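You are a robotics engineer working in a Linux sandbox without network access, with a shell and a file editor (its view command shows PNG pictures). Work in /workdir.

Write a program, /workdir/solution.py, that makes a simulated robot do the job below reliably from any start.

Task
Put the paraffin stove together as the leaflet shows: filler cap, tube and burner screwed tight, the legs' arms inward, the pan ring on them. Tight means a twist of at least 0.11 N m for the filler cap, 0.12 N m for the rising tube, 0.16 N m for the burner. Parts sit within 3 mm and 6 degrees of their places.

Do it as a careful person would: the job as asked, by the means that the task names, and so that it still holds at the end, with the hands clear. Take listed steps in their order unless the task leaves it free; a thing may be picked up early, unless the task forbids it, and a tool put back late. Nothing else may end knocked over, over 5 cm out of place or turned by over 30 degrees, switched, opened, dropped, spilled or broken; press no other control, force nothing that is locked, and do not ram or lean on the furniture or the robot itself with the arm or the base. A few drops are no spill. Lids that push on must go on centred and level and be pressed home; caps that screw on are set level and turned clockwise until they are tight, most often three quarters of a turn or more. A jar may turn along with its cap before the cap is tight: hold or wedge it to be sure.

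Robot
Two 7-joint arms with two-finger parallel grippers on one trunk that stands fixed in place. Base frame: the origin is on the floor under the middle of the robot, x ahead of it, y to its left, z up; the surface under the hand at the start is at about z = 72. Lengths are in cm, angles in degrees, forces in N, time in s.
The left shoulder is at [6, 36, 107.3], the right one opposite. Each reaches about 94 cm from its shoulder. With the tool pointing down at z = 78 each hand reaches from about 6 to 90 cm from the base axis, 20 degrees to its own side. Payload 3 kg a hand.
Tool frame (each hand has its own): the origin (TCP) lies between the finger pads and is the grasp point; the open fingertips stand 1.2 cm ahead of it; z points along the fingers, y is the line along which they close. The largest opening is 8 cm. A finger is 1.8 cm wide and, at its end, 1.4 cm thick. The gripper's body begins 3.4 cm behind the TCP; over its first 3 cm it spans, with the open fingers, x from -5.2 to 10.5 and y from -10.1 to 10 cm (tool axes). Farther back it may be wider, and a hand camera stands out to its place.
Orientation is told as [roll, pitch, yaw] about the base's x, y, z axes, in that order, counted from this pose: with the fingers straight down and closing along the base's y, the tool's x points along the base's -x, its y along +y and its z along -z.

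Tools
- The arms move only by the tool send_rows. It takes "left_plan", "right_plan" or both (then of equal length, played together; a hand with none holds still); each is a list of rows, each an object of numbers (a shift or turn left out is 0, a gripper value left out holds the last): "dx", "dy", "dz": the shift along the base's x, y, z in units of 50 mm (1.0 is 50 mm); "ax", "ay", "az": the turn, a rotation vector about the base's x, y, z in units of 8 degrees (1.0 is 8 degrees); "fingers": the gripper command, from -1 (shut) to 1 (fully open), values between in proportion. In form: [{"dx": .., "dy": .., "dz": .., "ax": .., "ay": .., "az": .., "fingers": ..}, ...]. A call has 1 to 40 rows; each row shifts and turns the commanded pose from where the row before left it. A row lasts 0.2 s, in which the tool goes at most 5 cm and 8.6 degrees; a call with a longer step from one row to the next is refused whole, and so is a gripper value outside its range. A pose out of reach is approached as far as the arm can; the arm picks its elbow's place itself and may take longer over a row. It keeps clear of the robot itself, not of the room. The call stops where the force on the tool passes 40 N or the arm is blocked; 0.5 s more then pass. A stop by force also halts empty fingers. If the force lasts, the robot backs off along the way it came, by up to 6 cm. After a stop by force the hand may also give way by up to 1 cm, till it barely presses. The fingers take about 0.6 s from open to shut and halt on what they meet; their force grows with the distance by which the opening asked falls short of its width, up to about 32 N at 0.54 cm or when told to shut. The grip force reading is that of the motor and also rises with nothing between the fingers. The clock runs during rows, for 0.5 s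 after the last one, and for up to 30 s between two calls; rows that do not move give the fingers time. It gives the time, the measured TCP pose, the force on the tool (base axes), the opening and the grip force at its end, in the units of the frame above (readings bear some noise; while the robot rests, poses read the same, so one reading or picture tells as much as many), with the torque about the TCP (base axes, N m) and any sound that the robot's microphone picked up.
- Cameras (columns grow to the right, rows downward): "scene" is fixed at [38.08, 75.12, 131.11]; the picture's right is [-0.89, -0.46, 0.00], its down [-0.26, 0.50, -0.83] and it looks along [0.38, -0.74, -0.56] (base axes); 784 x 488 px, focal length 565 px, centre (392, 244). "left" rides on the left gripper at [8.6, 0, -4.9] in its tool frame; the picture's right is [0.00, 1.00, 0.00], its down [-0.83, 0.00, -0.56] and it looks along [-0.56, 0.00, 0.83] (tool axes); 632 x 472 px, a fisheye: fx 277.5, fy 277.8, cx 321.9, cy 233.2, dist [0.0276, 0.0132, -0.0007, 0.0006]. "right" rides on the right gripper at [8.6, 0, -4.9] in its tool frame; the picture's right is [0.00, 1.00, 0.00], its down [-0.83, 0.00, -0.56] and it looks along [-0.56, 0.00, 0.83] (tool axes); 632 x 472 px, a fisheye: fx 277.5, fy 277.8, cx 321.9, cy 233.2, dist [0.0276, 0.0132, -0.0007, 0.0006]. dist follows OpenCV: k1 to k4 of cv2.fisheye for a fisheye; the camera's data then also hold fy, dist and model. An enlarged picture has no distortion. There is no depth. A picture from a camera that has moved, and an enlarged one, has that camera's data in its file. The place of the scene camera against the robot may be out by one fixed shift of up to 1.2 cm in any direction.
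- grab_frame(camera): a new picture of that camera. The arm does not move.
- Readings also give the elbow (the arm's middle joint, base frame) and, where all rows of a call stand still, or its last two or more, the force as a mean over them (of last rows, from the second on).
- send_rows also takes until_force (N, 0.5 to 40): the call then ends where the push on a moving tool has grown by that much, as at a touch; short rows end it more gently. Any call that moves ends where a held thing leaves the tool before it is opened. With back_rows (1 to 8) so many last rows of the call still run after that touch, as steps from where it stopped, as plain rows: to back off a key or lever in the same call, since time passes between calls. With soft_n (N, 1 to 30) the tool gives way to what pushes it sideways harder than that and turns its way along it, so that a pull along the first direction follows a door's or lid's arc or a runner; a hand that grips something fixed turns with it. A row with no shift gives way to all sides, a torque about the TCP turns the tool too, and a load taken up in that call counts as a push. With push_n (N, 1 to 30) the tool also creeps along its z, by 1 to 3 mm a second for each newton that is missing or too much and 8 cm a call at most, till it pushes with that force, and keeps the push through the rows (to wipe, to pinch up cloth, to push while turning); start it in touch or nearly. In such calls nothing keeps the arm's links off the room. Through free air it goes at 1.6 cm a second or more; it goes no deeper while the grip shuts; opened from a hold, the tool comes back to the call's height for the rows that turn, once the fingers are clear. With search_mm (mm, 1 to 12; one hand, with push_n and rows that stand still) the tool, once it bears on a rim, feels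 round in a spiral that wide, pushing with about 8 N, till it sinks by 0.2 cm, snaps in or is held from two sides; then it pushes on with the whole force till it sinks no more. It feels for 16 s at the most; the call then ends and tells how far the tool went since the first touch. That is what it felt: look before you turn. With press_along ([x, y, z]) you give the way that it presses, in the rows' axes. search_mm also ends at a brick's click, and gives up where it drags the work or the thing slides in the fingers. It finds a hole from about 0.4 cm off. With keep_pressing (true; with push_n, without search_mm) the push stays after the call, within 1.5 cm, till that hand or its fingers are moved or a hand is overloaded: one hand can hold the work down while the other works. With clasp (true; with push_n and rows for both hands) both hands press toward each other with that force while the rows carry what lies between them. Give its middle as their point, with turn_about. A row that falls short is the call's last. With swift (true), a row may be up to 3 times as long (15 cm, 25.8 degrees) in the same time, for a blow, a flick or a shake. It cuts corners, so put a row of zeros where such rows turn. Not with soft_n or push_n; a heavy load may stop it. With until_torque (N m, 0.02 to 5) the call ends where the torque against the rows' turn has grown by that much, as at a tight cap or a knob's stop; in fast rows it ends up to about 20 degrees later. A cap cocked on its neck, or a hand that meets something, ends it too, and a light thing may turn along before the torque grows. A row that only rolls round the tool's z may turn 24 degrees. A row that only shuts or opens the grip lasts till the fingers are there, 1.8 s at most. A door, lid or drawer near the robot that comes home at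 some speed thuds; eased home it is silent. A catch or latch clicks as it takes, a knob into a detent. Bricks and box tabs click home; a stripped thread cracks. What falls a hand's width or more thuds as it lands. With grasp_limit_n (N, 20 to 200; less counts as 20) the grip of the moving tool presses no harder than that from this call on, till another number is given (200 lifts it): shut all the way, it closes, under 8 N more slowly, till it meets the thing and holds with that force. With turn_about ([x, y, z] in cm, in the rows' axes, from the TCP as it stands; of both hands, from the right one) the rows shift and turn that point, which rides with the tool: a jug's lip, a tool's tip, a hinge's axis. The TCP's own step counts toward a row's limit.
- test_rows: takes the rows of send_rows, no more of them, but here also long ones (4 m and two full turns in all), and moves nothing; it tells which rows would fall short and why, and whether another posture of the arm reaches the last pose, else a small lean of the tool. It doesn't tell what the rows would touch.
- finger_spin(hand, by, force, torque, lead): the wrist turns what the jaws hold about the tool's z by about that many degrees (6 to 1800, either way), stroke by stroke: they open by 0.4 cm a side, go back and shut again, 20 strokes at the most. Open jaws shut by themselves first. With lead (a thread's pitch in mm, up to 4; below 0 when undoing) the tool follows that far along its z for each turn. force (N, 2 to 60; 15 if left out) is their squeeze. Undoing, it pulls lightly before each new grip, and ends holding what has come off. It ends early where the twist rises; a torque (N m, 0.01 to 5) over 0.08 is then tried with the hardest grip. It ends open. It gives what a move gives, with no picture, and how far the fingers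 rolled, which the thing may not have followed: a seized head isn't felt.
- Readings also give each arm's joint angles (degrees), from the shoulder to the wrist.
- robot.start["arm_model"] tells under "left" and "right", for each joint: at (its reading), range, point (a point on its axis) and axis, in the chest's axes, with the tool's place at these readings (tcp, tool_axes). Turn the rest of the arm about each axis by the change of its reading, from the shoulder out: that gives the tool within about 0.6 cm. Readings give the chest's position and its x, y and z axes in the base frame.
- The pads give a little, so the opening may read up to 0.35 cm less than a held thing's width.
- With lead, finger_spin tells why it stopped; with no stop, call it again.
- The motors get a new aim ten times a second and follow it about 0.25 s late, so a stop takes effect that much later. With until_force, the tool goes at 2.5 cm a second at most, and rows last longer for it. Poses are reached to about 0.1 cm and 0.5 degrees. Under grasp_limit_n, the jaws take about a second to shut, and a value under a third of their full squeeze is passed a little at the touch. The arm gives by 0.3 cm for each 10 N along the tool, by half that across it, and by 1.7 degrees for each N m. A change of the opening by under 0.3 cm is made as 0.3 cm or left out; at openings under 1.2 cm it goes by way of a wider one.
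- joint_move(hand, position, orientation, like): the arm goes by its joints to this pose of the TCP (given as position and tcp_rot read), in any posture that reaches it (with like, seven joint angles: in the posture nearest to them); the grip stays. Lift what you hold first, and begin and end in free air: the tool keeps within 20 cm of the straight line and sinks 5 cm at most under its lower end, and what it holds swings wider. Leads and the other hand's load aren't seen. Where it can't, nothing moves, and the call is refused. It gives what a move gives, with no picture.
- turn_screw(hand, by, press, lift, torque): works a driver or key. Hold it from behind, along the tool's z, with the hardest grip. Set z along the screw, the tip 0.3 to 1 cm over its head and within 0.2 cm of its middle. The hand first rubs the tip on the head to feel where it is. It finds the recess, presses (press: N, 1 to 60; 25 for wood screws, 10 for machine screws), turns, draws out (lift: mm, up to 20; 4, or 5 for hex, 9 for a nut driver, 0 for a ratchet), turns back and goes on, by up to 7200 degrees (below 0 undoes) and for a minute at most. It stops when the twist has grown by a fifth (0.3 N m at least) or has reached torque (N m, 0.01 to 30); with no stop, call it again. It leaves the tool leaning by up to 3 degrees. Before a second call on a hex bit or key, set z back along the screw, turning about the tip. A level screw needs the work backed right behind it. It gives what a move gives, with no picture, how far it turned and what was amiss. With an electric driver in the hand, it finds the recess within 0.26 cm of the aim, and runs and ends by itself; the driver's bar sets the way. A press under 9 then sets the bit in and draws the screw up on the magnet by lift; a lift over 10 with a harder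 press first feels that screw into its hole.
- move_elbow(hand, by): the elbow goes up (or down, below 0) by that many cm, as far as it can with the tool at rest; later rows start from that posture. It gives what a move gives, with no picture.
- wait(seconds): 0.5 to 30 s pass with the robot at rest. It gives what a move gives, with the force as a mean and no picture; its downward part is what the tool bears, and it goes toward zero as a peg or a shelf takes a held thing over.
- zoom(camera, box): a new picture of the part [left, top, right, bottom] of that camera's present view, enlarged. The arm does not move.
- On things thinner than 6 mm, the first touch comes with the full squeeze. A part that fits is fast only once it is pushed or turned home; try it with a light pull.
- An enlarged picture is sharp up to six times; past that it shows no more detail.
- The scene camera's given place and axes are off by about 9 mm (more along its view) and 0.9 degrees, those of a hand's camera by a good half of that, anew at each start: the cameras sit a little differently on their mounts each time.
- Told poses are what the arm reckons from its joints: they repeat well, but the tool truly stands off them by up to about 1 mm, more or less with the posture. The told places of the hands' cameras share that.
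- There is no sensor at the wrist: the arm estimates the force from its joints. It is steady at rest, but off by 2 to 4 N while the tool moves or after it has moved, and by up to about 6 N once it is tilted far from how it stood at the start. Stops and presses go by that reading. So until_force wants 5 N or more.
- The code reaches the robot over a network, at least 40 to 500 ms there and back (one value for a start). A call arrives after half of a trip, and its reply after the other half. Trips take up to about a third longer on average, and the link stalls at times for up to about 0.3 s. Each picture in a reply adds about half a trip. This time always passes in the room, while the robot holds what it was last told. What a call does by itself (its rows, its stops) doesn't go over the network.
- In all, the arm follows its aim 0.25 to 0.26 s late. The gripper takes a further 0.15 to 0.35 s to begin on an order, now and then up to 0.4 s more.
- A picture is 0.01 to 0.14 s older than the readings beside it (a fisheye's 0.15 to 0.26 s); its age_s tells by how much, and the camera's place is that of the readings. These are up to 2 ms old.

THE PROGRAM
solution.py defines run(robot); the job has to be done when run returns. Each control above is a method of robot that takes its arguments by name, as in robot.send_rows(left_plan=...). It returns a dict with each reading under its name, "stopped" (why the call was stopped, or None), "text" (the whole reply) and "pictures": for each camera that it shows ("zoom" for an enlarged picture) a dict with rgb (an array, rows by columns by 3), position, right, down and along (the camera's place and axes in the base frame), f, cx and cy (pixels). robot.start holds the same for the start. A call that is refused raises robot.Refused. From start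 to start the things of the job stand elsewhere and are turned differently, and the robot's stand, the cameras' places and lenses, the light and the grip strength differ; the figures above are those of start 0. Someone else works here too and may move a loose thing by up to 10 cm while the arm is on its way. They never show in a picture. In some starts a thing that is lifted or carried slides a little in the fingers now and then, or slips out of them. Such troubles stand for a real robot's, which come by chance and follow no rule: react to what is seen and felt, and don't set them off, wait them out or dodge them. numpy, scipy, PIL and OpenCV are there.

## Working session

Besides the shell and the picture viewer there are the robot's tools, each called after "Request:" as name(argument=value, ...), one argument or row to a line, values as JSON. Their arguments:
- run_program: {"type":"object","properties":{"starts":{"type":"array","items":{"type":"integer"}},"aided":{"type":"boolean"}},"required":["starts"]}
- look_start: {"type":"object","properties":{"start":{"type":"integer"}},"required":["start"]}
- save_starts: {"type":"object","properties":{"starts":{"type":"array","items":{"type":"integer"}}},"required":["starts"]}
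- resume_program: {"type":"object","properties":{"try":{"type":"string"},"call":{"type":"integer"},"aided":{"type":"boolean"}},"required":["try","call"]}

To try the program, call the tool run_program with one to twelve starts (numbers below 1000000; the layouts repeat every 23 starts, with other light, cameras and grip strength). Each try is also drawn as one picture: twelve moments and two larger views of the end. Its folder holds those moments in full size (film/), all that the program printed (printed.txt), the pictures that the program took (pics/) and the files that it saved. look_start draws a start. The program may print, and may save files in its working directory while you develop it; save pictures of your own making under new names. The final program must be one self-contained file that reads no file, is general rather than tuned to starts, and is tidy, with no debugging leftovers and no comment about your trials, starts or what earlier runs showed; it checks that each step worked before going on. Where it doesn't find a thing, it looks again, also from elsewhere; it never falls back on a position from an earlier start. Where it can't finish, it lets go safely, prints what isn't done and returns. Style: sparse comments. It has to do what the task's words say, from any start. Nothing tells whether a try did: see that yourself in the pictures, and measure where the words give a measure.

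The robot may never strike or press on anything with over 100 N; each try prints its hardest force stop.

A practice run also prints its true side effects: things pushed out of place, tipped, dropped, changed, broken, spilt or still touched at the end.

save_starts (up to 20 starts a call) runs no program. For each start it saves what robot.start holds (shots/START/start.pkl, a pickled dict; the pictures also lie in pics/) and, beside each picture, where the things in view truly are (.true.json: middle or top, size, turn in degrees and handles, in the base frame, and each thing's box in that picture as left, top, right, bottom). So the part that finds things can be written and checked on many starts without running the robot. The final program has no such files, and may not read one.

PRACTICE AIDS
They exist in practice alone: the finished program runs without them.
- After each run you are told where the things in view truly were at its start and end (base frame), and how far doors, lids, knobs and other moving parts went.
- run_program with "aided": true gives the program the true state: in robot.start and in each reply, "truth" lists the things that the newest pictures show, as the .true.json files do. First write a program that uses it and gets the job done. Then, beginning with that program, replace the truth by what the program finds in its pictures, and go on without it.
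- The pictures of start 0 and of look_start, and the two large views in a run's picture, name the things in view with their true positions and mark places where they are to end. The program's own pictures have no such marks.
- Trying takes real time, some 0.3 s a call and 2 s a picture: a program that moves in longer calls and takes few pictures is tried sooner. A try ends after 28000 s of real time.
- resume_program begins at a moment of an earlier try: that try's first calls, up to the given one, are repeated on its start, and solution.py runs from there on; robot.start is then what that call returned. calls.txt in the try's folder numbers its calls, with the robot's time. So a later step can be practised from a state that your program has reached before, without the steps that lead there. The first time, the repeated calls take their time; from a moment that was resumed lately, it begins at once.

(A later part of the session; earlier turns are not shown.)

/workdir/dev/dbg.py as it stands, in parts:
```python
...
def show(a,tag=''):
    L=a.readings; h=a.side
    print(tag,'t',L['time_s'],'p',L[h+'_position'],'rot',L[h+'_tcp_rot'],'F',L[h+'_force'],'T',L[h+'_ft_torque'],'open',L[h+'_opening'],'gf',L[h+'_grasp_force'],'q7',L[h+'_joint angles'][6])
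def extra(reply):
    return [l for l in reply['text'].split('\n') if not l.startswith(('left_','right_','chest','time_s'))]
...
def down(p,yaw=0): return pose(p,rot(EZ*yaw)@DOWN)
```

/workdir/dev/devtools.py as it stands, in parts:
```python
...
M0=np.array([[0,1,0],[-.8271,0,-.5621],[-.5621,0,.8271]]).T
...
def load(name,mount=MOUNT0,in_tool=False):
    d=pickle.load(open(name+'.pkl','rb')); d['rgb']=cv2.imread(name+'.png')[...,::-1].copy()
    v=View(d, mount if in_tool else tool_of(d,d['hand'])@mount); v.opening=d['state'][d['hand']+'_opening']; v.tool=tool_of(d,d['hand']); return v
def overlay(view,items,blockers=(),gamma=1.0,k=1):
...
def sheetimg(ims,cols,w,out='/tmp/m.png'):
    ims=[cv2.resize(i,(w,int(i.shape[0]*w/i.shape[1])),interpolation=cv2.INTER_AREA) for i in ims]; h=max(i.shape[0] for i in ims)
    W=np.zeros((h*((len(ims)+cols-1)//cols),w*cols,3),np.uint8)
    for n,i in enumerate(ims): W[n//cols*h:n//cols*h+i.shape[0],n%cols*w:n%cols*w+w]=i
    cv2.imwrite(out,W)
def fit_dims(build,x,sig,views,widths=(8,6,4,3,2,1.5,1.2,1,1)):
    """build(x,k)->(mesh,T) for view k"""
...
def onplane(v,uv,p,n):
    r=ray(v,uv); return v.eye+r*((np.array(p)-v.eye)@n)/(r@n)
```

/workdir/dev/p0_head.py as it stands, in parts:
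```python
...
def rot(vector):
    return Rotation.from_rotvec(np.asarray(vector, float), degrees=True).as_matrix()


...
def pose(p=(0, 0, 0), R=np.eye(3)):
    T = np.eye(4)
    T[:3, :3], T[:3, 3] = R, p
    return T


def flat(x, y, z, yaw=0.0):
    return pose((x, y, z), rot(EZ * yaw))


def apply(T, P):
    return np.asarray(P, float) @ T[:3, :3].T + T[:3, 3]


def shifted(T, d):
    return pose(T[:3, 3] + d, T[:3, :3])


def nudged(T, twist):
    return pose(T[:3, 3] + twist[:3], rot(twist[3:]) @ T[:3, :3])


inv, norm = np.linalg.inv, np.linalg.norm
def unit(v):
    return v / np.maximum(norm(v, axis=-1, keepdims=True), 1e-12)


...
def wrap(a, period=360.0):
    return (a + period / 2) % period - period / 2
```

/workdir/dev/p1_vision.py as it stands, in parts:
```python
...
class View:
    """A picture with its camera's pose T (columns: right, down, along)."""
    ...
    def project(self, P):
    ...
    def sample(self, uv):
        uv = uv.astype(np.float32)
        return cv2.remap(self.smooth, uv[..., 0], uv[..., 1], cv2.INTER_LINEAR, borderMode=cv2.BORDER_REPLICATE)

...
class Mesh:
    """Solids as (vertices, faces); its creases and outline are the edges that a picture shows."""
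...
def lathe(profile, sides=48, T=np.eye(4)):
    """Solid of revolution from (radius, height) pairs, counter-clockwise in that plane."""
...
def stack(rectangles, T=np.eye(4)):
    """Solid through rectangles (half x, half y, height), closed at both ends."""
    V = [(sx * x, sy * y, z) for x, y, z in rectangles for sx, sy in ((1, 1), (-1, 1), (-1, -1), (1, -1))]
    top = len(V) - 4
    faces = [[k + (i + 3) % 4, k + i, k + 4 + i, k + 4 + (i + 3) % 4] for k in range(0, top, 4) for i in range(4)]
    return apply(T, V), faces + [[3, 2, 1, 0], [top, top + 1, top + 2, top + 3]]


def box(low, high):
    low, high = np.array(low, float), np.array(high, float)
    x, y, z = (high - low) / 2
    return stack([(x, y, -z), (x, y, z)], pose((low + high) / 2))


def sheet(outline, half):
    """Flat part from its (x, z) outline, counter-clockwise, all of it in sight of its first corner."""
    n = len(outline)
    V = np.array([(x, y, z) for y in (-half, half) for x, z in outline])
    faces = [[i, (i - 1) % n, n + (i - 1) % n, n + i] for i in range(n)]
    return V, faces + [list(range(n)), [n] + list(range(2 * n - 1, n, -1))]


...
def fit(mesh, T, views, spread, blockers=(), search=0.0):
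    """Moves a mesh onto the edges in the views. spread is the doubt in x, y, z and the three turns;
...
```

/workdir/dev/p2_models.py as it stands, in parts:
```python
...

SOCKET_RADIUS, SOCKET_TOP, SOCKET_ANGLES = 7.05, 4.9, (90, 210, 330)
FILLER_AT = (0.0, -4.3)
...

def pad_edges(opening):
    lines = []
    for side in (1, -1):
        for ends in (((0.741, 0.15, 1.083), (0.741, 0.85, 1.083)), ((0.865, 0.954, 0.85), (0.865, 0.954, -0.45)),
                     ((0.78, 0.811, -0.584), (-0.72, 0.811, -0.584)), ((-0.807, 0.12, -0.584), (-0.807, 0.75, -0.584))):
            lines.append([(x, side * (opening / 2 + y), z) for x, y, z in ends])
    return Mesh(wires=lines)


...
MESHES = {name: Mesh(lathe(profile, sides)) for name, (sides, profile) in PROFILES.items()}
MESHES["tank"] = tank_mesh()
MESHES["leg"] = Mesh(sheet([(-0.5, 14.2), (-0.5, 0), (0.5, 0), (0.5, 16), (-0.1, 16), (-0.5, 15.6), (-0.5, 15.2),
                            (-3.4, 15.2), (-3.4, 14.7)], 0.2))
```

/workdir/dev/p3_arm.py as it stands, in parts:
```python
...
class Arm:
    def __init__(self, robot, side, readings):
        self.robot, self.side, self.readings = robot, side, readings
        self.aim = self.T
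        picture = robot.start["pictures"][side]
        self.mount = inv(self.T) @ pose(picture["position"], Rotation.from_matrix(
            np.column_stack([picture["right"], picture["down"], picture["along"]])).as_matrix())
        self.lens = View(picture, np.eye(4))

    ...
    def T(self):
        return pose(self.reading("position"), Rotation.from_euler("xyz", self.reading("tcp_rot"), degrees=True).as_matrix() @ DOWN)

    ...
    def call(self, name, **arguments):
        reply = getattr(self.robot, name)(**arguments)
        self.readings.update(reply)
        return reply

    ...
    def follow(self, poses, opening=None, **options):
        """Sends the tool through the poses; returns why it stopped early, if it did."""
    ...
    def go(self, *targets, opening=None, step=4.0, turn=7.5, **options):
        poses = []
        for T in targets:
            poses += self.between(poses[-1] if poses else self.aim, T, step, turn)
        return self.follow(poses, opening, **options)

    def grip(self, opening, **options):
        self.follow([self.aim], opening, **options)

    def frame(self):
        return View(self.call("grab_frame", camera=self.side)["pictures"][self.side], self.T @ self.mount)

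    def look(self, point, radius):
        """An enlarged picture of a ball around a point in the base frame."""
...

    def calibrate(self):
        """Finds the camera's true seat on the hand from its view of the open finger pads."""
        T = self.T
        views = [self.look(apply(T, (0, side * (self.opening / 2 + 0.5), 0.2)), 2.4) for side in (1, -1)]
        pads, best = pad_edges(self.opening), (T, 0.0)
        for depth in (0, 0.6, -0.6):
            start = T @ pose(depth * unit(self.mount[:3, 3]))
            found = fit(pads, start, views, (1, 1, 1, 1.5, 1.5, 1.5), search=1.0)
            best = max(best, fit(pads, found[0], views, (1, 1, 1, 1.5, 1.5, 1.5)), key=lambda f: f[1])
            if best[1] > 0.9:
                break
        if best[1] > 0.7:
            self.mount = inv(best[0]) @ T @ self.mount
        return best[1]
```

View /tmp/m.png

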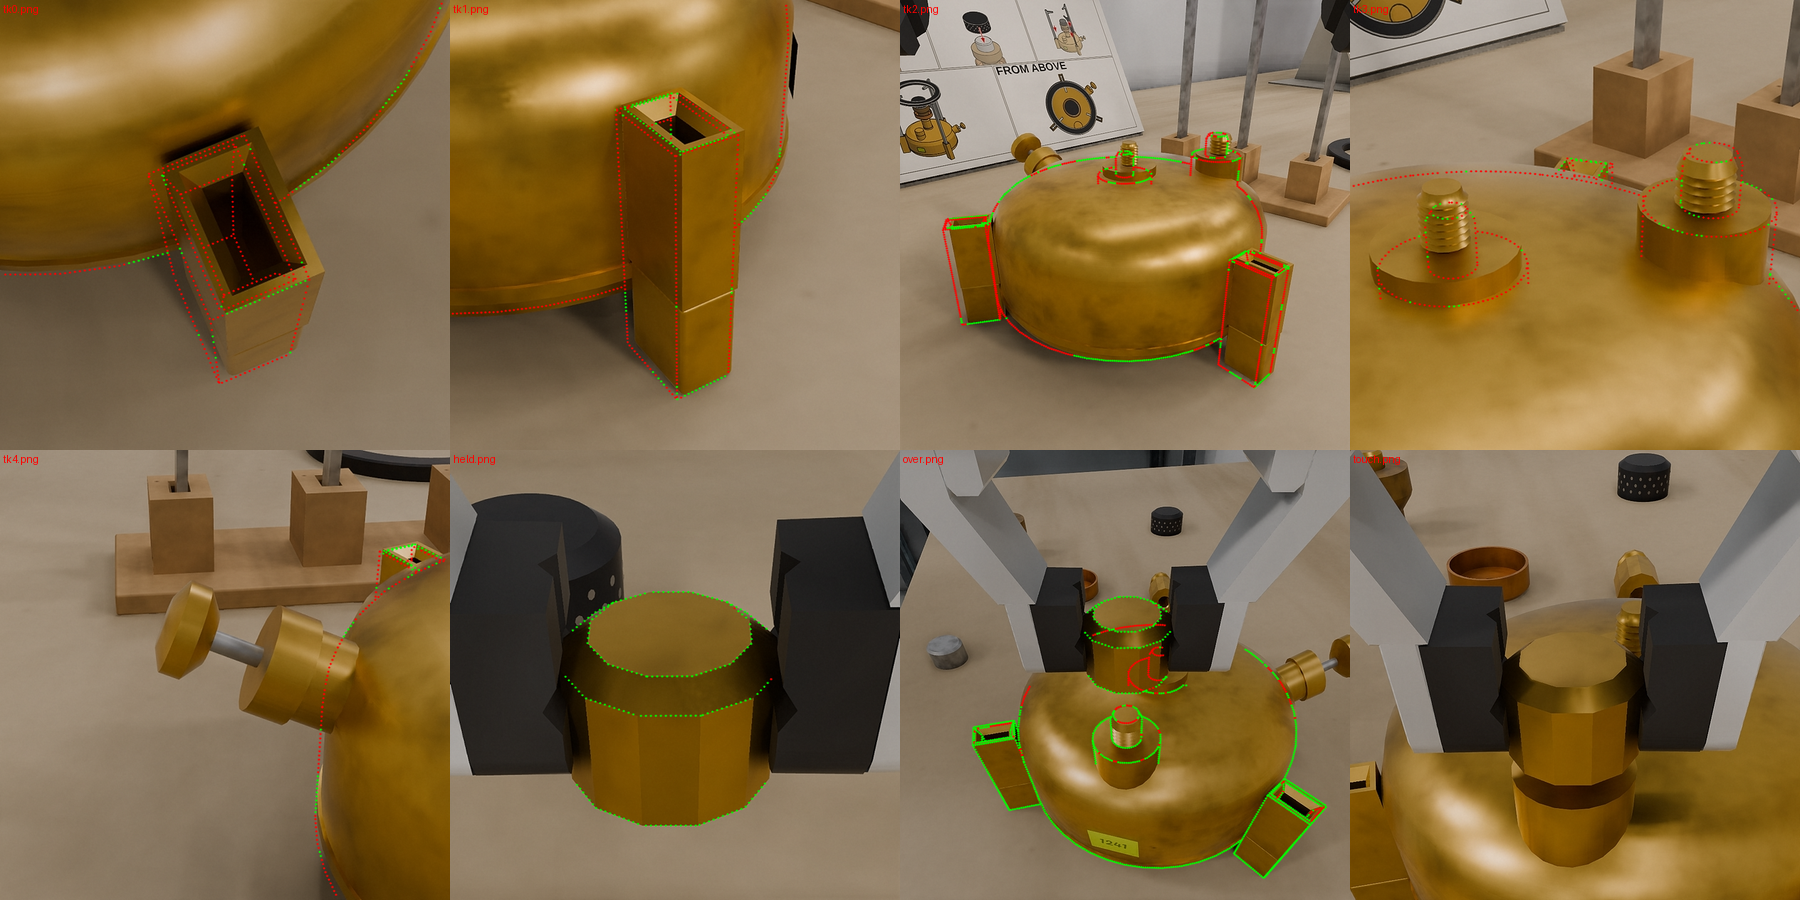

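```bash
cd /workdir/dev; cat >> devtools.py <<'EOF'
def load2(name):
    d=pickle.load(open(name+'.pkl','rb')); v=View(d,d['T']); v.tool=d.get('tool'); v.opening=d.get('opening'); v.items=d.get('items'); return v
EOF
cat > /tmp/t.py <<'EOF'
import sys; sys.path.insert(0,'/workdir/dev')
from devtools import *
D='/workdir/runs/006_start7/'
v=load2(D+'tk4'); T=flat(71.41,8.44,72,-27+30)
f=lambda x,y:(631-(x)*632/450,631-(y-450)*632/450)
for xy in [(163,612),(187,583),(160,669),(205,590),(183,678),(218,617),(212,638),(262,657),(281,606),(247,708),(322,620),(290,724),(355,645),(326,732)]:
    print(xy,apply(inv(T),onplane(v,f(*xy),T[:3,3],T[:3,1])))
v=load2(D+'tk3'); f=lambda x,y:(631-(x-1350)*632/450,631-(y)*632/450)
c=np.array([71.41,8.44,72]); n=unit((v.eye-c)*[1,1,0])
for xy in [(1442,187),(1420,187),(1417,205),(1420,243),(1370,260),(1523,252),(1372,280)]:
    print(xy,onplane(v,f(*xy),c,n)-c)
EOF
python3 /tmp/t.py
```

```text
(163, 612) [9.184 0.    6.371]
(187, 583) [8.736 0.    6.945]
(160, 669) [9.289 0.    5.188]
(205, 590) [8.42  0.    6.815]
(183, 678) [8.863 0.    5.002]
(218, 617) [ 8.194 -0.     6.288]
(212, 638) [8.308 0.    5.86 ]
(262, 657) [7.389 0.    5.481]
(281, 606) [7.069 0.    6.525]
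(247, 708) [7.655 0.    4.362]
(322, 620) [6.327 0.    6.26 ]
(290, 724) [6.822 0.    4.016]
(355, 645) [5.702 0.    5.764]
(326, 732) [6.121 0.    3.848]
(1442, 187) [0.061 0.098 7.99 ]
(1420, 187) [0.237 0.381 8.013]
(1417, 205) [0.274 0.439 7.709]
(1420, 243) [0.276 0.443 7.036]
(1370, 260) [0.7   1.123 6.791]
(1523, 252) [-0.583 -0.935  6.741]
(1372, 280) [0.703 1.127 6.422]
```

```bash
cd /workdir/dev; cat > dims_t.py <<'EOF'
from devtools import *
D='../runs/005_start0/'; E='../runs/006_start7/'
views=[load(D+n) for n in ['tank0','tank1','tank2','tank3','tank4','tank5','tankz0','tankz1','tankz4']]+[load2(E+n) for n in ['tank','tk0','tk1','tk2','tk3','tk4']]
grp=[0,1,2,3,4,5,0,1,4,6,7,8,9,10,11]
P=dict(Rs=7.05,sx=.85,sy=.55,sh=5.0,fx=.8,fy=.5,fh=1.8,ix=.75,iy=.45,jx=.56,jy=.26,jd=.3,rb=1.2,hb=6.8,rs=.39,hs=7.8,rt=.28,ht=8.0,Rf=4.3,rf=1.1,hf=7.2,rfs=.48,hfs=7.9,rft=.39,hft=8.1,
  R=6.2,z0=1.35,Rq=6.15,z1=4.2,ea=2.0,eb=1.85,zt=6.45, pz=4.7,pa=68,pr0=.8,pl0=1.0,pr1=.95,pl1=1.8,pl2=2.9,pr2=.9,pl3=3.25,pl4=3.5,pr3=.5)
keys=list(P)
def tank(**k):
    globals().update(k)
    dome=[(Rq-ea+ea*np.cos(t),z1+eb*np.sin(t)) for t in np.linspace(0,1.4,7)]
    pump=flat(0,0,0,30)@pose((5.6,0,pz),rot((0,pa,0)))
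    S=[lathe([(0,z0),(R,z0),(Rq,z0+.4)]+dome+[(0,zt)]),
       lathe([(0,6.0),(rb,6.0),(rb,hb),(rs,hb),(rs,hs),(rt,ht),(0,ht)],24),
       lathe([(0,5.3),(rf,5.3),(rf,hf),(rfs,hf),(rfs,hfs),(rft,hft),(0,hft)],24,pose((0,-Rf,0))),
       lathe([(0,0),(pr0,0),(pr0,pl0),(pr1,pl0),(pr1,pl1),(.2,pl1),(.2,pl2),(pr2,pl2),(pr2,pl3),(pr3,pl4),(0,pl4)],20,pump)]
    for a in(90,210,330):
        S.append(stack([(fx,fy,0),(fx,fy,fh),(sx,sy,fh),(sx,sy,sh),(ix,iy,sh),(jx,jy,sh-jd),(jx,jy,2)],flat(0,0,0,a)@pose((Rs,0,0))))
    return Mesh(*S)
n=len(keys); cache={}
def build(x,k):
    key=tuple(x[:n])
    if key not in cache: cache[key]=tank(**dict(zip(keys,x[:n])))
    g=grp[k]
    T=flat(77.71+x[n],6.16+x[n+1],72,-3.1+x[n+2]) if g<6 else flat(71.41+x[n+3],8.44+x[n+4],72,-27+x[n+5])
    return cache[key], shifted(T,x[n+6+3*g:n+9+3*g])
x=np.array(list(P.values())+[0]*(6+36),float)
sig=[.1 if k!='pa' else 4 for k in keys]+[.3,.3,2]*2+[.03]*36
# per-view shifts first
s0=[0]*n+sig[n:]
x,sc,sd=fit_dims(build,x,s0,views,(8,6,4,3))
x,sc,sd=fit_dims(build,x,sig,views,(8,6,4,3,2,1.5,1,1))
print(sc,{k:round(float(v),2) for k,v in zip(keys,x)}); print(x[n:n+6],x[n+6:].reshape(-1,3).T)
sheetimg([overlay(views[k],[build(x,k)],gamma=.8)[::-1,::-1] for k in(1,10,11,12,13,14)],3,560)
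EOF
time python3 dims_t.py
cat > dims_l.py <<'EOF'
from devtools import *
D='../runs/005_start0/'
views=[load(D+n+str(k)) for k in range(3) for n in('leg','legz','legf')]
def leg(w,t,H,xt,zc,za,xa,zb,zj): return sheet([(-w,zj),(-w,0),(w,0),(w,H),(xt,H),(-w,zc),(-w,za),(xa,za),(xa,zb)],t)
def build(x,k):
    T=flat(69.1+x[9],-9+x[10],72,-119+x[11]); S=[box((-x[12],-x[13],0),(x[12],x[13],x[14]))]
    for i in(-1,0,1):
        S.append(stack([(x[15],x[16],x[14]),(x[15],x[16],x[17]),(x[18],x[19],x[17]),(x[18],x[19],1)],pose((0,i*x[20],0))))
        V,F=leg(*x[:9]); q=x[21+5*(i+1):26+5*(i+1)]
        S.append((apply(pose((q[0],i*x[20]+q[1],.8),rot(q[2:])),V),F))
    return Mesh(*S),shifted(T,x[36+3*(k//3):39+3*(k//3)])
x=[.5,.2,16,-.1,15.6,15.2,-3.4,14.7,14.2, 0,0,0, 3,8,.8,1.4,1.1,3.6,.6,.3,5.5]+[.1,0,0,-.8,0]*3+[0]*9
sig=np.array([.05]*9+[.2,.2,1]+[.1]*9+[.1,.1,2,2,3]*3+[.03]*9); s0=sig.copy(); s0[:9]=0; s0[12:21]=0
x,sc,sd=fit_dims(build,x,s0,views,(12,9,6,4,3))
x,sc,sd=fit_dims(build,x,sig,views,(6,4,3,2,1.5,1,1))
print(sc,x[:9],x[9:12],x[12:21],x[21:36].reshape(3,5),x[36:])
ims=[overlay(views[k],[build(x,k)],gamma=.8)[::-1,::-1] for k in(3,4,5)]
m=pose([8.6,0,-4.9],M0); views=[load(D+f'ring{k}',m) for k in(0,1)]
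exec(open('p2_models.py').read())
fv=[load(D+f'rfz8_{s}',m,True) for s in(1,-1)]; T,s=fit(pad_edges(8.01),np.eye(4),fv,(1,1,1,1.5,1.5,1.5),search=1.); T,s=fit(pad_edges(8.01),T,fv,(1,1,1,1.5,1.5,1.5)); print(s)
views=[load(D+f'ring{k}',inv(T)@m) for k in(0,1)]
def build(x,k): return Mesh(lathe([(x[0],0),(x[1],0),(x[1],x[2]),(x[0],x[2]),(x[0],0)],96)), flat(88.5+x[3],-17.6+x[4],72+x[5])
x,sc,sd=fit_dims(build,[4.7,6.1,.9,0,0,0],[.2,.1,.1,.2,.2,.1],views); print(sc,x)
sheetimg(ims+[overlay(views[0],[build(x,0)],gamma=.6)],4,450,'/tmp/m2.png')
EOF
python3 dims_l.py
```

```text
0.818433274388795 {'Rs': 7.03, 'sx': 0.85, 'sy': 0.55, 'sh': 4.96, 'fx': 0.82, 'fy': 0.53, 'fh': 1.97, 'ix': 0.72, 'iy': 0.42, 'jx': 0.68, 'jy': 0.39, 'jd': 0.32, 'rb': 1.2, 'hb': 6.95, 'rs': 0.38, 'hs': 7.81, 'rt': 0.29, 'ht': 7.95, 'Rf': 4.29, 'rf': 1.1, 'hf': 7.15, 'rfs': 0.48, 'hfs': 7.88, 'rft': 0.4, 'hft': 8.05, 'R': 6.16, 'z0': 1.22, 'Rq': 6.19, 'z1': 4.27, 'ea': 1.61, 'eb': 1.76, 'zt': 6.45, 'pz': 4.61, 'pa': 68.15, 'pr0': 0.89, 'pl0': 1.25, 'pr1': 1.04, 'pl1': 2.06, 'pl2': 3.34, 'pr2': 0.9, 'pl3': 3.34, 'pl4': 3.65, 'pr3': 0.3}
[-0.006  0.019  0.081 -0.025 -0.038  0.089] [[ 0.008  0.018  0.016 -0.026 -0.029  0.012  0.003  0.012  0.006 -0.039  0.062 -0.046]
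 [-0.001  0.027 -0.002 -0.018  0.007 -0.013  0.094 -0.076 -0.021 -0.142  0.16  -0.016]
 [ 0.073  0.081  0.094  0.059  0.052  0.075  0.103  0.156  0.088  0.093  0.076  0.075]]
0.8671055115525941 [ 0.505  0.203 15.992 -0.102 15.489 15.188 -3.414 14.681 14.081] [ 0.047 -0.032  0.56 ] [3.003 8.047 0.723 1.406 1.106 3.558 0.677 0.381 5.519] [[-0.002  0.004  1.913 -0.083  0.046]
 [ 0.    -0.002  1.892 -0.086  0.05 ]
 [ 0.003 -0.012  1.886 -0.106 -0.071]] [ 0.003  0.01  -0.022 -0.001 -0.04  -0.04  -0.001  0.03  -0.039]
0.3621286422228375
0.834965385037343 [ 4.946  6.391  0.73  -0.159 -0.218  0.771]
real	0m14.595s
user	0m18.555s
sys	0m0.224s
```

View /tmp/m.png

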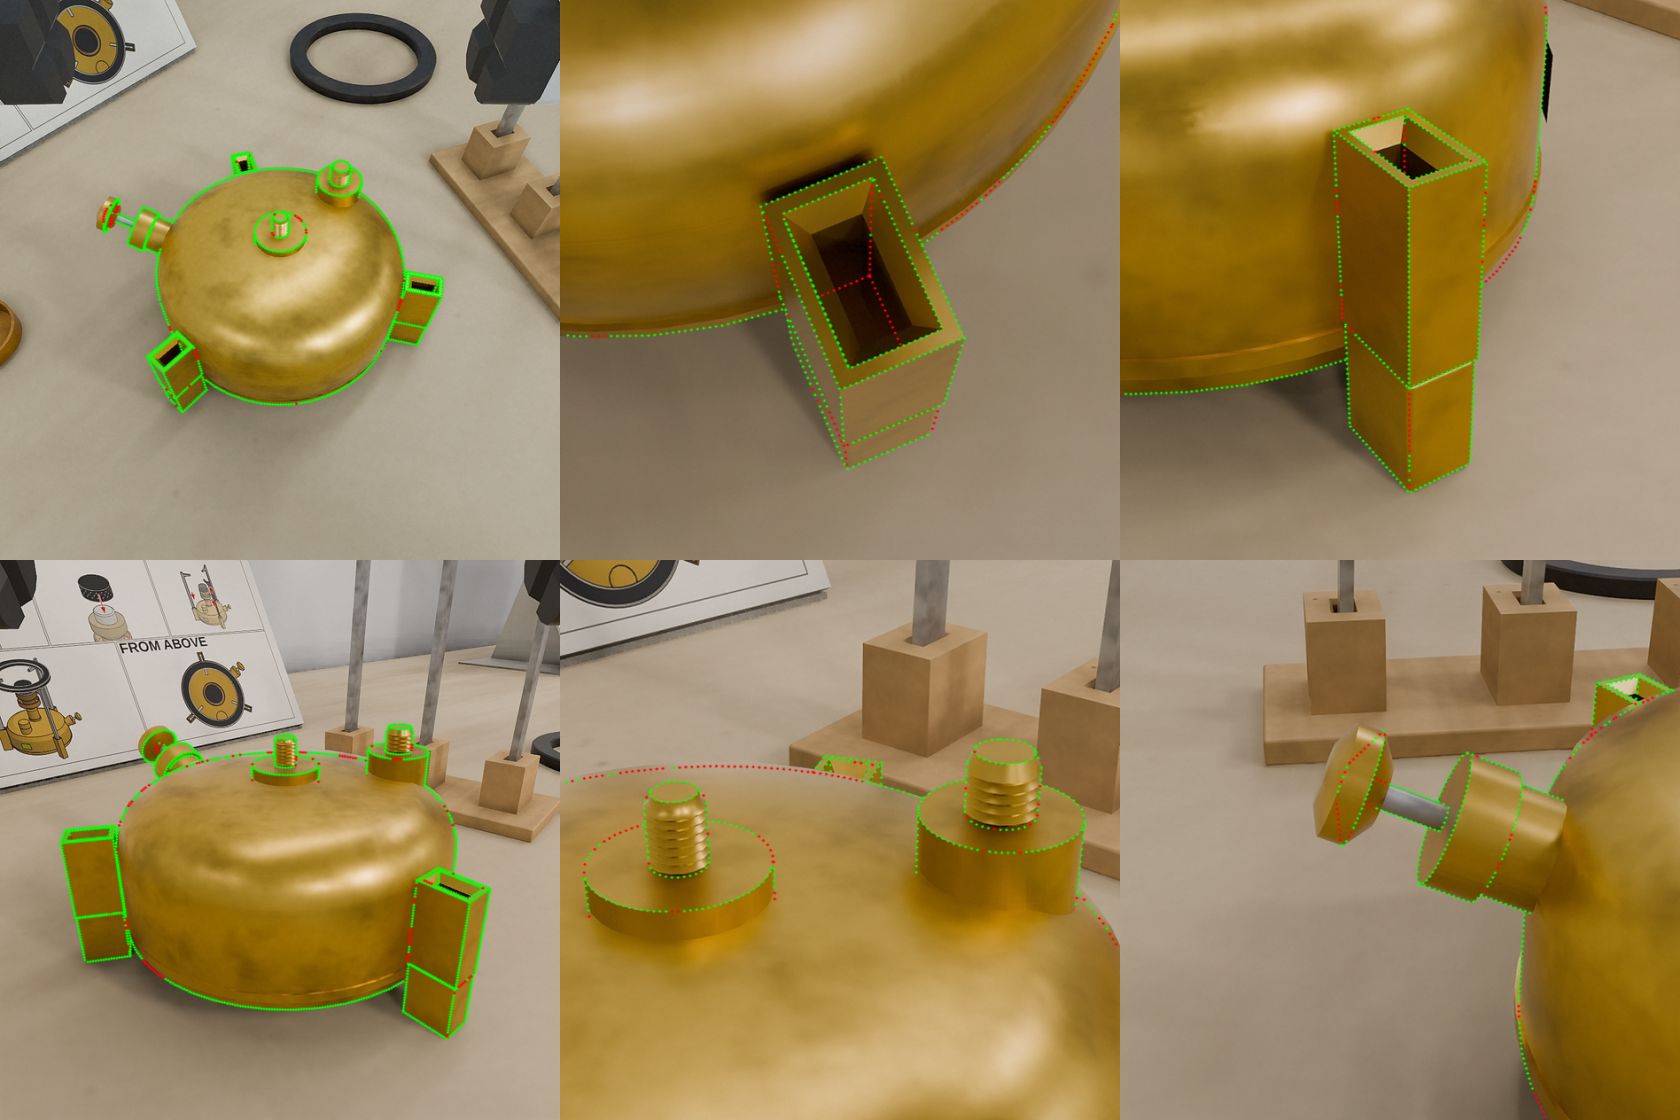

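View /tmp/m2.png

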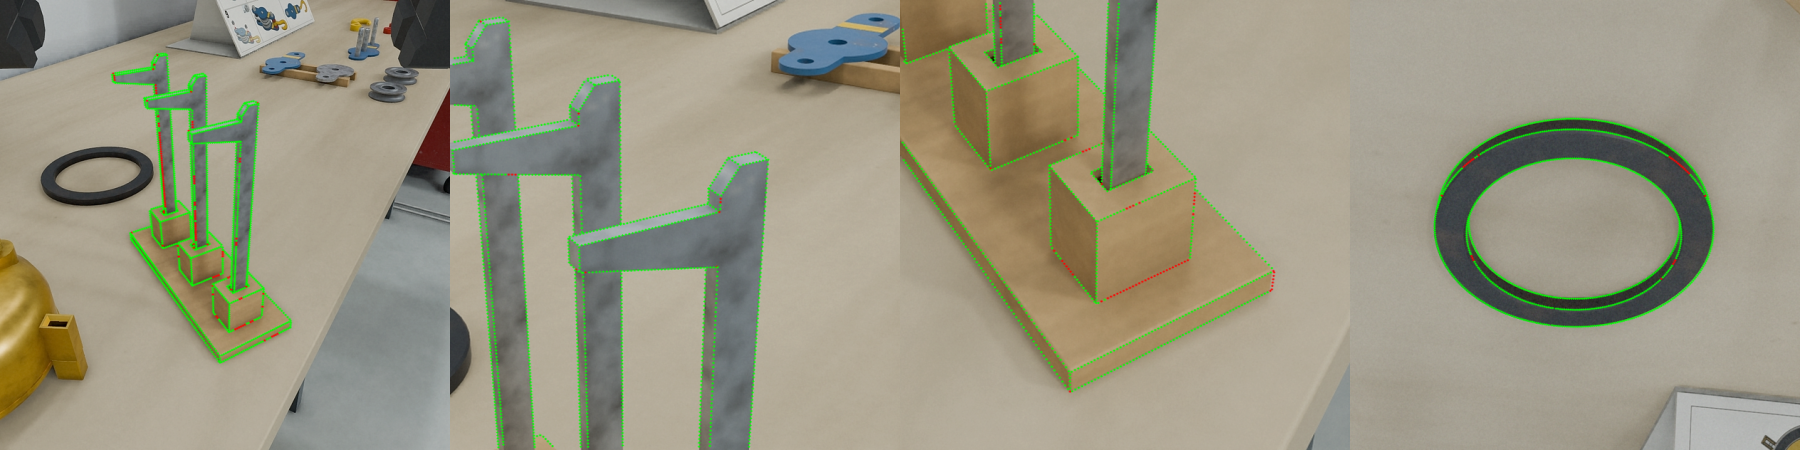

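```bash
cd /workdir/dev; python3 - <<'EOF'
s=open('p2_models.py').read()
a=s.index('SOCKET_RADIUS'); b=s.index('def pad_edges')
s=s[:a]+'''SOCKET_RADIUS, SOCKET_FLOOR, SOCKET_TOP, SOCKET_ANGLES = 7.04, 2.0, 5.0, (90, 210, 330)
FILLER_AT = (0.0, -4.3)


def tank_mesh():
    dome = [(4.58 + 1.61 * np.cos(t), 4.31 + 1.76 * np.sin(t)) for t in np.linspace(0, 1.4, 7)]
    pump = [(0, 0), (0.9, 0), (0.9, 1.25), (1.04, 1.25), (1.04, 2.06), (0.2, 2.06), (0.2, 3.2), (0.9, 3.34), (0.9, 3.55), (0, 3.8)]
    socket = [(0.83, 0.53, 0), (0.85, 0.55, SOCKET_TOP), (0.72, 0.42, SOCKET_TOP), (0.57, 0.27, 4.7)]
    return Mesh(
        lathe([(0, 1.26), (6.18, 1.26)] + dome + [(0, 6.5)]),
        lathe([(0, 6), (1.2, 6), (1.2, 7.0), (0.385, 7.0), (0.385, 7.85), (0.29, 8.0), (0, 8.0)], 24),
        lathe([(0, 5.3), (1.1, 5.3), (1.1, 7.2), (0.48, 7.2), (0.48, 7.92), (0.4, 8.1), (0, 8.1)], 24, pose((*FILLER_AT, 0))),
        lathe(pump, 20, flat(0, 0, 0, 30) @ pose((5.6, 0, 4.65), rot((0, 68, 0)))),
        *[stack(socket, flat(0, 0, 0, a) @ pose((SOCKET_RADIUS, 0, 0))) for a in SOCKET_ANGLES])


'''+s[b:]
a=s.index('MESHES["leg"]')
s=s[:a]+'''LEG = sheet([(-0.5, 14.1), (-0.5, 0), (0.5, 0), (0.5, 16), (-0.1, 16), (-0.5, 15.5), (-0.5, 15.2), (-3.4, 15.2), (-3.4, 14.7)], 0.2)
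MESHES["leg"] = Mesh(LEG)
SLOTS = [pose((0, y, 0.8)) for y in (-5.5, 0, 5.5)]
MESHES["holder"] = Mesh(box((-3, -8, 0), (3, 8, 0.8)),
                        *[stack([(1.4, 1.1, 0), (1.4, 1.1, 2.8), (0.68, 0.38, 2.8), (0.57, 0.27, 2.5)], T) for T in SLOTS])


'''
open('p2_models.py','w').write(s)
s=open('p3_arm.py').read()
a=s.index('    def calibrate')
s=s[:a]+'''    def calibrate(self):
        """Finds the camera's true seat on the hand from its view of the open finger pads."""
        T, half = self.T, self.opening / 2
        self.mount = pose(-pad_shift(View(self.frame().picture, self.mount), half)) @ self.mount
        views = [self.look(apply(T, (0, side * (half + 0.5), 0.2)), 1.9) for side in (1, -1)]
        pads, doubt = pad_edges(self.opening), (1, 1, 1, 1.5, 1.5, 1.5)
        found, score = fit(pads, fit(pads, T, views, doubt, search=0.3)[0], views, doubt)
        if score > 0.7:
            self.mount = inv(found) @ T @ self.mount
        return score


def pad_shift(view, half):
    """Where the dark pads seem to be in the tool's frame, to a millimetre or so."""
    along, across = (-0.4, 0, 0.4, 0.8), (-0.6, 0, 0.6)
    dark = [(0.865, y, z) for y in (0.45, 0.83) for z in along] + [(x, y, -0.584) for x in across for y in (0.2, 0.68)]
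    light = ([(0.865, 1.1, z) for z in along] + [(x, 0.96, -0.6) for x in across]
             + [(0.85, y, 1.28) for y in (0.3, 0.7)] + [(-1.1, y, -0.584) for y in (0.2, 0.6)])
    P = np.array([(x, side * (half + y), z) for x, y, z in dark + light for side in (1, -1)])
    sign = np.repeat([-1 / len(dark)] * len(dark) + [1 / len(light)] * len(light), 2)
    level = 0.45 * np.median(view.smooth[100:400, 100:530])
    best = np.zeros(3)
    for ticks in (np.arange(-2.1, 2.11, 0.14), np.arange(-0.2, 0.21, 0.04)):
        shifts = best + np.array(list(itertools.product(ticks, repeat=3)))
        grey = view.sample(view.project(shifts[:, None] + P)).mean(-1)
        best = shifts[(np.tanh(2.5 * (grey / level - 1)) @ sign).argmax()]
    return best


'''
s=s.replace('''        picture = robot.start["pictures"][side]
''','''        picture = self.call("grab_frame", camera=side)["pictures"][side]
''')
open('p3_arm.py','w').write(s)
EOF
cat > /tmp/t.py <<'EOF'
import sys,time; sys.path.insert(0,'/workdir/dev')
from devtools import *
exec(open('/workdir/dev/p2_models.py').read()); exec(open('/workdir/dev/p3_arm.py').read())
m=pose([8.6,0,-4.9],M0)
for s in range(12):
    d=pickle.load(open(f'/workdir/shots/{s}/start.pkl','rb')); o=[]
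    for h in('left','right'):
        v=View(d['pictures'][h],m); t=time.time(); sh=pad_shift(v,4.0); T,sc=fit(pad_edges(8.01),pose(sh),[v],(1,1,1,1,1,1)); o+=[sh,T[:3,3]-sh,round(sc,2),round(time.time()-t,2)]
        if s==0 and h=='right': mr=pose(-sh)@m
    print(s,*o)
D='/workdir/runs/005_start0/'
fv=[load(D+f'rfz8_{s}',mr,True) for s in(1,-1)]; T,s=fit(pad_edges(8.01),np.eye(4),fv,(1,1,1,1.5,1.5,1.5),search=.3); T,s=fit(pad_edges(8.01),T,fv,(1,1,1,1.5,1.5,1.5)); print(s)
views=[load(D+f'ring{k}',inv(T)@mr) for k in(0,1)]
def build(x,k): return Mesh(lathe([(x[0],0),(x[1],0),(x[1],x[2]),(x[0],x[2]),(x[0],0)],96)), flat(88.5+x[3],-17.6+x[4],72+x[5])
x,sc,sd=fit_dims(build,[4.8,6.3,.9,0,0,0],[.2,.1,.1,.2,.2,.1],views); print(sc,x)
EOF
python3 /tmp/t.py
cat > e5.py <<'EOF'
def run(robot):
    rd=dict(robot.start); L=Arm(robot,'left',rd)
    r=L.call('finger_spin',hand='left',by=1400,force=15,torque=0.05,lead=1.5); show(L,'spin'); print(extra(r)); L.aim=L.T
    def tk():
        L.frame(); print([(t['name'],t['centre'],t['yaw'],t['tilt']) for t in rd['truth'] if t['name'] in('stove tank','filler cap')])
    tk()
    p=L.T[:3,3]; yaw=rd['left_tcp_rot'][2]
    y2=yaw+30*int((80-yaw)//30)
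    L.go(down(p,y2)); show(L,'back'); L.grip(0,grasp_limit_n=200); show(L,'grip')
    print(L.follow([L.aim]*3,push_n=15)); show(L,'push'); L.aim=L.T
    for i in range(24):
        T=nudged(L.aim,np.array([0,0,0,0,0,-2.0])); A=L.aim
        r=L.call('send_rows',left_plan=[dict(az=-2/8),dict(),dict()],push_n=15,keep_pressing=True); show(L,f'turn{i}'); 
        e=[x for x in extra(r) if 'allow' not in x]
        if e: print(e)
        if i%6==5: tk()
EOF
cat p0_head.py p1_vision.py p2_models.py p3_arm.py dbg.py e5.py > ../solution.py
```

```text
0 [-0.1   0.18 -0.14] [-0.03  -0.004  0.017] 0.99 0.29 [ 0.38 -0.14 -1.12] [-0.048  0.02   0.008] 0.99 0.18
1 [ 0.12  0.8  -0.42] [-0.038  0.013 -0.007] 0.99 0.18 [ 0.1   0.1  -0.52] [ 0.015  0.022 -0.022] 0.98 0.18
2 [ 0.   -0.18  0.04] [ 0.028 -0.006 -0.053] 0.99 0.18 [-0.24  0.04  0.24] [-0.035 -0.023 -0.012] 0.99 0.19
3 [ 0.46  0.7  -0.36] [-0.03   0.023 -0.016] 0.99 0.18 [-0.04  0.14  0.  ] [-0.057 -0.004  0.   ] 0.99 0.18
4 [ 0.18 -0.14  0.32] [ 0.042  0.079 -0.019] 1.0 0.18 [0.12 0.64 0.04] [-0.057 -0.007 -0.03 ] 0.99 0.18
5 [ 0.32 -0.24 -0.38] [-0.02   0.004 -0.02 ] 0.99 0.18 [ 0.78  0.14 -0.74] [-0.034 -0.001  0.005] 0.98 0.18
6 [-0.02  0.06  0.38] [-0.01   0.014 -0.02 ] 0.99 0.18 [-0.32  0.38  0.46] [ 0.046  0.019 -0.041] 0.98 0.19
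7 [ 0.62 -0.04 -0.98] [ 0.004  0.051 -0.012] 0.99 0.17 [ 0.18 -0.04  0.74] [-0.009  0.006 -0.008] 0.99 0.18
8 [-0.9  -0.2   0.88] [-0.034 -0.    -0.016] 0.99 0.17 [-0.16  0.08 -0.66] [-0.05  -0.001 -0.017] 0.99 0.18
9 [-0.2  -0.06 -0.36] [-0.019  0.011 -0.013] 0.99 0.18 [ 0.36  0.28 -0.32] [-0.001  0.002 -0.036] 0.99 0.18
10 [-0.14 -0.32 -0.18] [-0.014  0.01  -0.043] 0.99 0.18 [-0.58  0.28  0.9 ] [ 0.055  0.017 -0.068] 0.99 0.18
11 [ 0.24  0.1  -0.52] [-0.016 -0.001 -0.019] 0.99 0.17 [-0.86 -0.06  0.42] [-0.009 -0.011 -0.069] 0.99 0.26
0.95165355089981
0.90026589961082 [ 4.779  6.171  0.699 -0.07   0.015  0.22 ]
```

Request:
resume_program(
  try="006_start7",
  call=28,
  aided=true,
)

```text
start 7: the program ran to its end; ended at 153 s after 34 calls; force stops 0; side effects: ps filler is still touched; picture: runs/007_start7/film.png
truly, at the start (base frame, cm): stove tank middle [72.4, 8.8, 76.0], turned -27.0 degrees; stove leg middle [71.4, -7.9, 80.8], turned -78.0 degrees; stove leg middle [76.8, -6.7, 80.8], turned -78.0 degrees; stove leg middle [82.2, -5.6, 80.8], turned -78.0 degrees; pan ring middle [72.1, -25.9, 72.4], turned 118.0 degrees; spirit cup middle [69.2, 30.6, 72.6], turned 67.0 degrees; inner burner cap middle [58.9, 22.1, 72.6], turned 179.0 degrees; outer burner cap middle [81.1, 43.7, 72.9], turned -12.0 degrees; filler cap middle [72.4, 40.5, 72.7], turned 168.0 degrees; rising tube middle [76.5, 27.4, 73.1], turned 82.0 degrees; burner middle [63.3, 39.7, 74.0], turned -34.0 degrees; leg holder middle [77.3, -8.1, 73.8], turned -78.0 degrees
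truly, at the end (base frame, cm): stove tank middle [72.4, 8.8, 76.0], turned -30.0 degrees; stove leg middle [71.4, -7.9, 80.8], turned -78.0 degrees; stove leg middle [76.8, -6.7, 80.8], turned -78.0 degrees; stove leg middle [82.2, -5.6, 80.8], turned -78.0 degrees; pan ring middle [72.1, -25.9, 72.4], turned 118.0 degrees; spirit cup middle [69.2, 30.6, 72.6], turned 67.0 degrees; inner burner cap middle [58.9, 22.1, 72.6], turned 179.0 degrees; outer burner cap middle [81.1, 43.7, 72.9], turned -12.0 degrees; filler cap middle [69.3, 4.6, 79.9], turned -106.0 degrees; rising tube middle [76.5, 27.4, 73.1], turned 82.0 degrees; burner middle [63.3, 39.7, 74.0], turned -34.0 degrees; leg holder middle [77.3, -8.1, 73.8], turned -78.0 degrees; leaflet middle [105.4, 6.4, 85.3], turned -90.0 degrees; sheave middle [61.5, -56.5, 72.8], turned -90.0 degrees; middle plate middle [72.0, -59.3, 73.6], turned -90.0 degrees; sheave middle [61.5, -66.5, 72.8], turned -90.0 degrees
 14.0] T [0.1, -0.1, 0.01] open 2.1 gf 35.1 q7 76.1
turn7 t 128.4 p [69.33, 4.65, 80.65] rot [-0.2, 0.1, 53.8] F [-4.0, 2.2, 14.6] T [-0.03, -0.19, 0.01] open 2.1 gf 34.8 q7 74.4
turn8 t 129.8 p [69.33, 4.65, 80.64] rot [-0.4, 0.0, 52.0] F [-5.6, 1.5, 15.4] T [0.2, -0.09, 0.14] open 2.08 gf 35.6 q7 72.7
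turn9 t 131.2 p [69.33, 4.64, 80.64] rot [-0.2, -0.1, 49.8] F [-4.5, 1.9, 14.4] T [0.01, 0.01, -0.06] open 2.08 gf 35.4 q7 70.9
turn10 t 132.7 p [69.34, 4.64, 80.63] rot [-0.1, 0.1, 47.9] F [-4.3, 1.9, 14.4] T [-0.05, 0.1, 0.08] open 2.08 gf 34.9 q7 69.1
turn11 t 134.2 p [69.34, 4.64, 80.62] rot [-0.2, 0.0, 46.0] F [-5.2, 3.1, 16.1] T [-0.11, 0.18, 0.21] open 2.08 gf 34.8 q7 67.4
[('stove tank', [72.4, 8.8, 76.0], -30.0, 0), ('filler cap', [69.3, 4.6, 79.9], -88.0, 0)]
turn12 t 136.1 p [69.34, 4.63, 80.62] rot [-0.2, -0.1, 43.8] F [-3.0, 3.2, 14.5] T [0.03, -0.14, 0.13] open 2.08 gf 34.9 q7 65.5
turn13 t 137.6 p [69.34, 4.63, 80.61] rot [-0.1, -0.1, 41.8] F [-4.6, 2.4, 14.2] T [-0.06, -0.01, 0.17] open 2.08 gf 34.9 q7 63.8
turn14 t 139.0 p [69.33, 4.64, 80.61] rot [-0.1, 0.1, 39.9] F [-5.2, 2.4, 14.2] T [-0.09, -0.14, 0.0] open 2.08 gf 35.3 q7 62.0
turn15 t 140.4 p [69.34, 4.64, 80.6] rot [-0.1, -0.1, 37.8] F [-7.3, 1.1, 14.9] T [0.15, -0.13, 0.13] open 2.08 gf 35.6 q7 60.2
turn16 t 141.9 p [69.34, 4.63, 80.59] rot [0.0, -0.1, 36.1] F [-6.6, 0.8, 16.3] T [-0.02, -0.4, 0.14] open 2.08 gf 34.8 q7 58.7
turn17 t 143.3 p [69.34, 4.64, 80.59] rot [-0.2, 0.2, 33.8] F [-4.9, 2.6, 14.4] T [-0.01, 0.09, 0.15] open 2.08 gf 35.4 q7 56.5
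[('stove tank', [72.4, 8.8, 76.0], -30.0, 0), ('filler cap', [69.3, 4.6, 79.9], -98.0, 0)]
turn18 t 145.3 p [69.35, 4.63, 80.57] rot [0.0, 0.0, 31.7] F [-5.9, 4.5, 14.7] T [-0.2, 0.07, 0.19] open 2.08 gf 35.1 q7 54.8
turn19 t 146.7 p [69.35, 4.64, 80.56] rot [-0.3, -0.1, 29.8] F [-5.3, 3.7, 14.6] T [-0.19, -0.16, 0.37] open 2.06 gf 34.7 q7 53.0
turn20 t 148.2 p [69.35, 4.63, 80.53] rot [0.0, -0.3, 27.8] F [-5.4, 3.9, 14.6] T [-0.2, -0.11, 0.11] open 2.06 gf 35.5 q7 51.5
turn21 t 149.6 p [69.36, 4.63, 80.52] rot [-0.2, -0.1, 26.0] F [-5.8, 2.5, 15.0] T [0.09, 0.02, 0.34] open 2.06 gf 34.9 q7 49.7
turn22 t 151.1 p [69.36, 4.63, 80.51] rot [0.0, -0.2, 24.1] F [-5.9, 2.8, 15.2] T [0.04, 0.08, 0.33] open 2.06 gf 35.0 q7 48.1
turn23 t 152.5 p [69.36, 4.63, 80.5] rot [-0.1, -0.1, 21.8] F [-4.6, 3.4, 14.3] T [0.06, -0.28, 0.28] open 2.06 gf 35.0 q7 46.0
[('stove tank', [72.4, 8.8, 76.0], -30.0, 0), ('filler cap', [69.3, 4.6, 79.9], -106.0, 0)]
```

```bash
cd /workdir/runs/007_start7; head -16 printed.txt | cut -c1-200
```

```text
spin t 104.0 p [69.27, 4.65, 80.7] rot [0.2, -0.4, 129.6] F [0.7, 1.1, 1.4] T [-0.2, -0.1, 0.15] open 3.28 gf 0.1 q7 -182.7
['fingers rolled: 1030.0', 'strokes: 6']
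[('stove tank', [72.4, 8.8, 76.0], -30.0, 0), ('filler cap', [69.3, 4.6, 79.9], -67.0, 0)]
back t 113.4 p [69.29, 4.69, 80.75] rot [0.2, 0.1, 70.2] F [-0.2, 0.0, 1.4] T [-0.03, 0.06, 0.08] open 3.28 gf 0.1 q7 89.0
grip t 114.8 p [69.27, 4.69, 80.72] rot [0.2, 0.1, 70.0] F [-1.0, 0.1, 1.5] T [-0.02, -0.03, 0.1] open 2.1 gf 35.3 q7 88.8
None
push t 116.3 p [69.31, 4.66, 80.72] rot [0.1, 0.1, 69.9] F [-5.5, 2.6, 13.8] T [0.08, 0.0, 0.15] open 2.1 gf 34.8 q7 88.7
turn0 t 117.7 p [69.31, 4.67, 80.71] rot [-0.2, 0.2, 67.6] F [-4.4, 1.3, 15.0] T [0.11, -0.04, 0.19] open 2.1 gf 34.4 q7 86.6
turn1 t 119.2 p [69.32, 4.66, 80.71] rot [-0.2, 0.1, 65.7] F [-4.0, 1.0, 13.9] T [0.07, 0.14, 0.12] open 2.1 gf 34.7 q7 84.9
turn2 t 120.6 p [69.32, 4.66, 80.7] rot [-0.1, 0.0, 63.9] F [-6.9, 2.0, 15.8] T [-0.1, 0.05, 0.25] open 2.1 gf 34.9 q7 83.4
turn3 t 122.1 p [69.32, 4.66, 80.7] rot [-0.3, 0.0, 61.9] F [-5.8, 0.8, 15.6] T [0.05, 0.05, 0.14] open 2.1 gf 35.1 q7 81.6
turn4 t 123.5 p [69.32, 4.66, 80.69] rot [-0.3, 0.0, 60.0] F [-3.8, 2.4, 15.6] T [0.08, 0.0, 0.27] open 2.1 gf 35.0 q7 80.0
turn5 t 125.0 p [69.33, 4.65, 80.66] rot [-0.2, 0.2, 57.8] F [-5.0, 2.2, 14.8] T [-0.05, -0.2, 0.26] open 2.1 gf 34.7 q7 77.7
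[('stove tank', [72.4, 8.8, 76.0], -30.0, 0), ('filler cap', [69.3, 4.6, 79.9], -78.0, 0)]
turn6 t 126.9 p [69.33, 4.65, 80.65] rot [-0.2, 0.2, 55.9] F [-5.7, 0.2, 14.0] T [0.1, -0.1, 0.01] open 2.1 gf 35.1 q7 76.1
turn7 t 128.4 p [69.33, 4.65, 80.65] rot [-0.2, 0.1, 53.8] F [-4.0, 2.2, 14.6] T [-0.03, -0.19, 0.01] open 2.1 gf 34.8 q7 74.4
```

```bash
cd /workdir/dev; cat > e5.py <<'EOF'
def run(robot):
    rd=dict(robot.start); L=Arm(robot,'left',rd)
    def tk():
        t={t['name']:t for t in rd['truth']}; a,b=t['stove tank'],t['filler cap']
        return f"tank {a['centre']} {a['yaw']} tilt {a['tilt']} cap z {b['centre'][2]} rel {wrap(b['yaw']-a['yaw'])}"
    print(tk())
    L.grip(3.3); p=L.T[:3,3].copy(); p[2]=80.75
    for th in (0.05,0.08,0.12):
        for rate in (2,6):
            L.go(down(p,80)); r=L.call('send_rows',left_plan=[dict(az=-rate/8)]*20,until_torque=th); L.aim=L.T; print('free',th,rate,80-rd['left_tcp_rot'][2],rd['left_ft_torque'],r['stopped'] and r['stopped'][:90])
    for th in (0.1,0.15,0.2,0.25,0.3,0.4,0.5,0.7):
        t={t['name']:t for t in rd['truth']}['filler cap']
        y2=60+(t['yaw']-15-60)%30
        L.go(down(p,y2)); L.grip(0,grasp_limit_n=200)
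        L.follow([L.aim]*2,push_n=12); L.aim=L.T
        r=L.call('send_rows',left_plan=[dict(az=-3/8)]*30,push_n=12,until_torque=th); L.aim=L.T
        print(th,'turned',round(y2-rd['left_tcp_rot'][2],1),'z',rd['left_position'][2],'T',rd['left_ft_torque'],'F',rd['left_force'],rd['left_opening'],tk(),[x[:70] for x in extra(r) if 'allow' not in x])
        L.grip(3.3); L.frame(); print('   released',tk())
EOF
cat p0_head.py p1_vision.py p2_models.py p3_arm.py dbg.py e5.py > ../solution.py; cat ../runs/007_start7/calls.txt | sed -n 27,36p
```

```text
27 41.7 s send_rows
28 42.0 s zoom
29 42.5 s grab_frame
30 104.0 s finger_spin
31 104.4 s grab_frame
32 113.4 s send_rows
33 114.8 s send_rows
34 116.3 s send_rows
35 117.7 s send_rows
36 119.2 s send_rows
```

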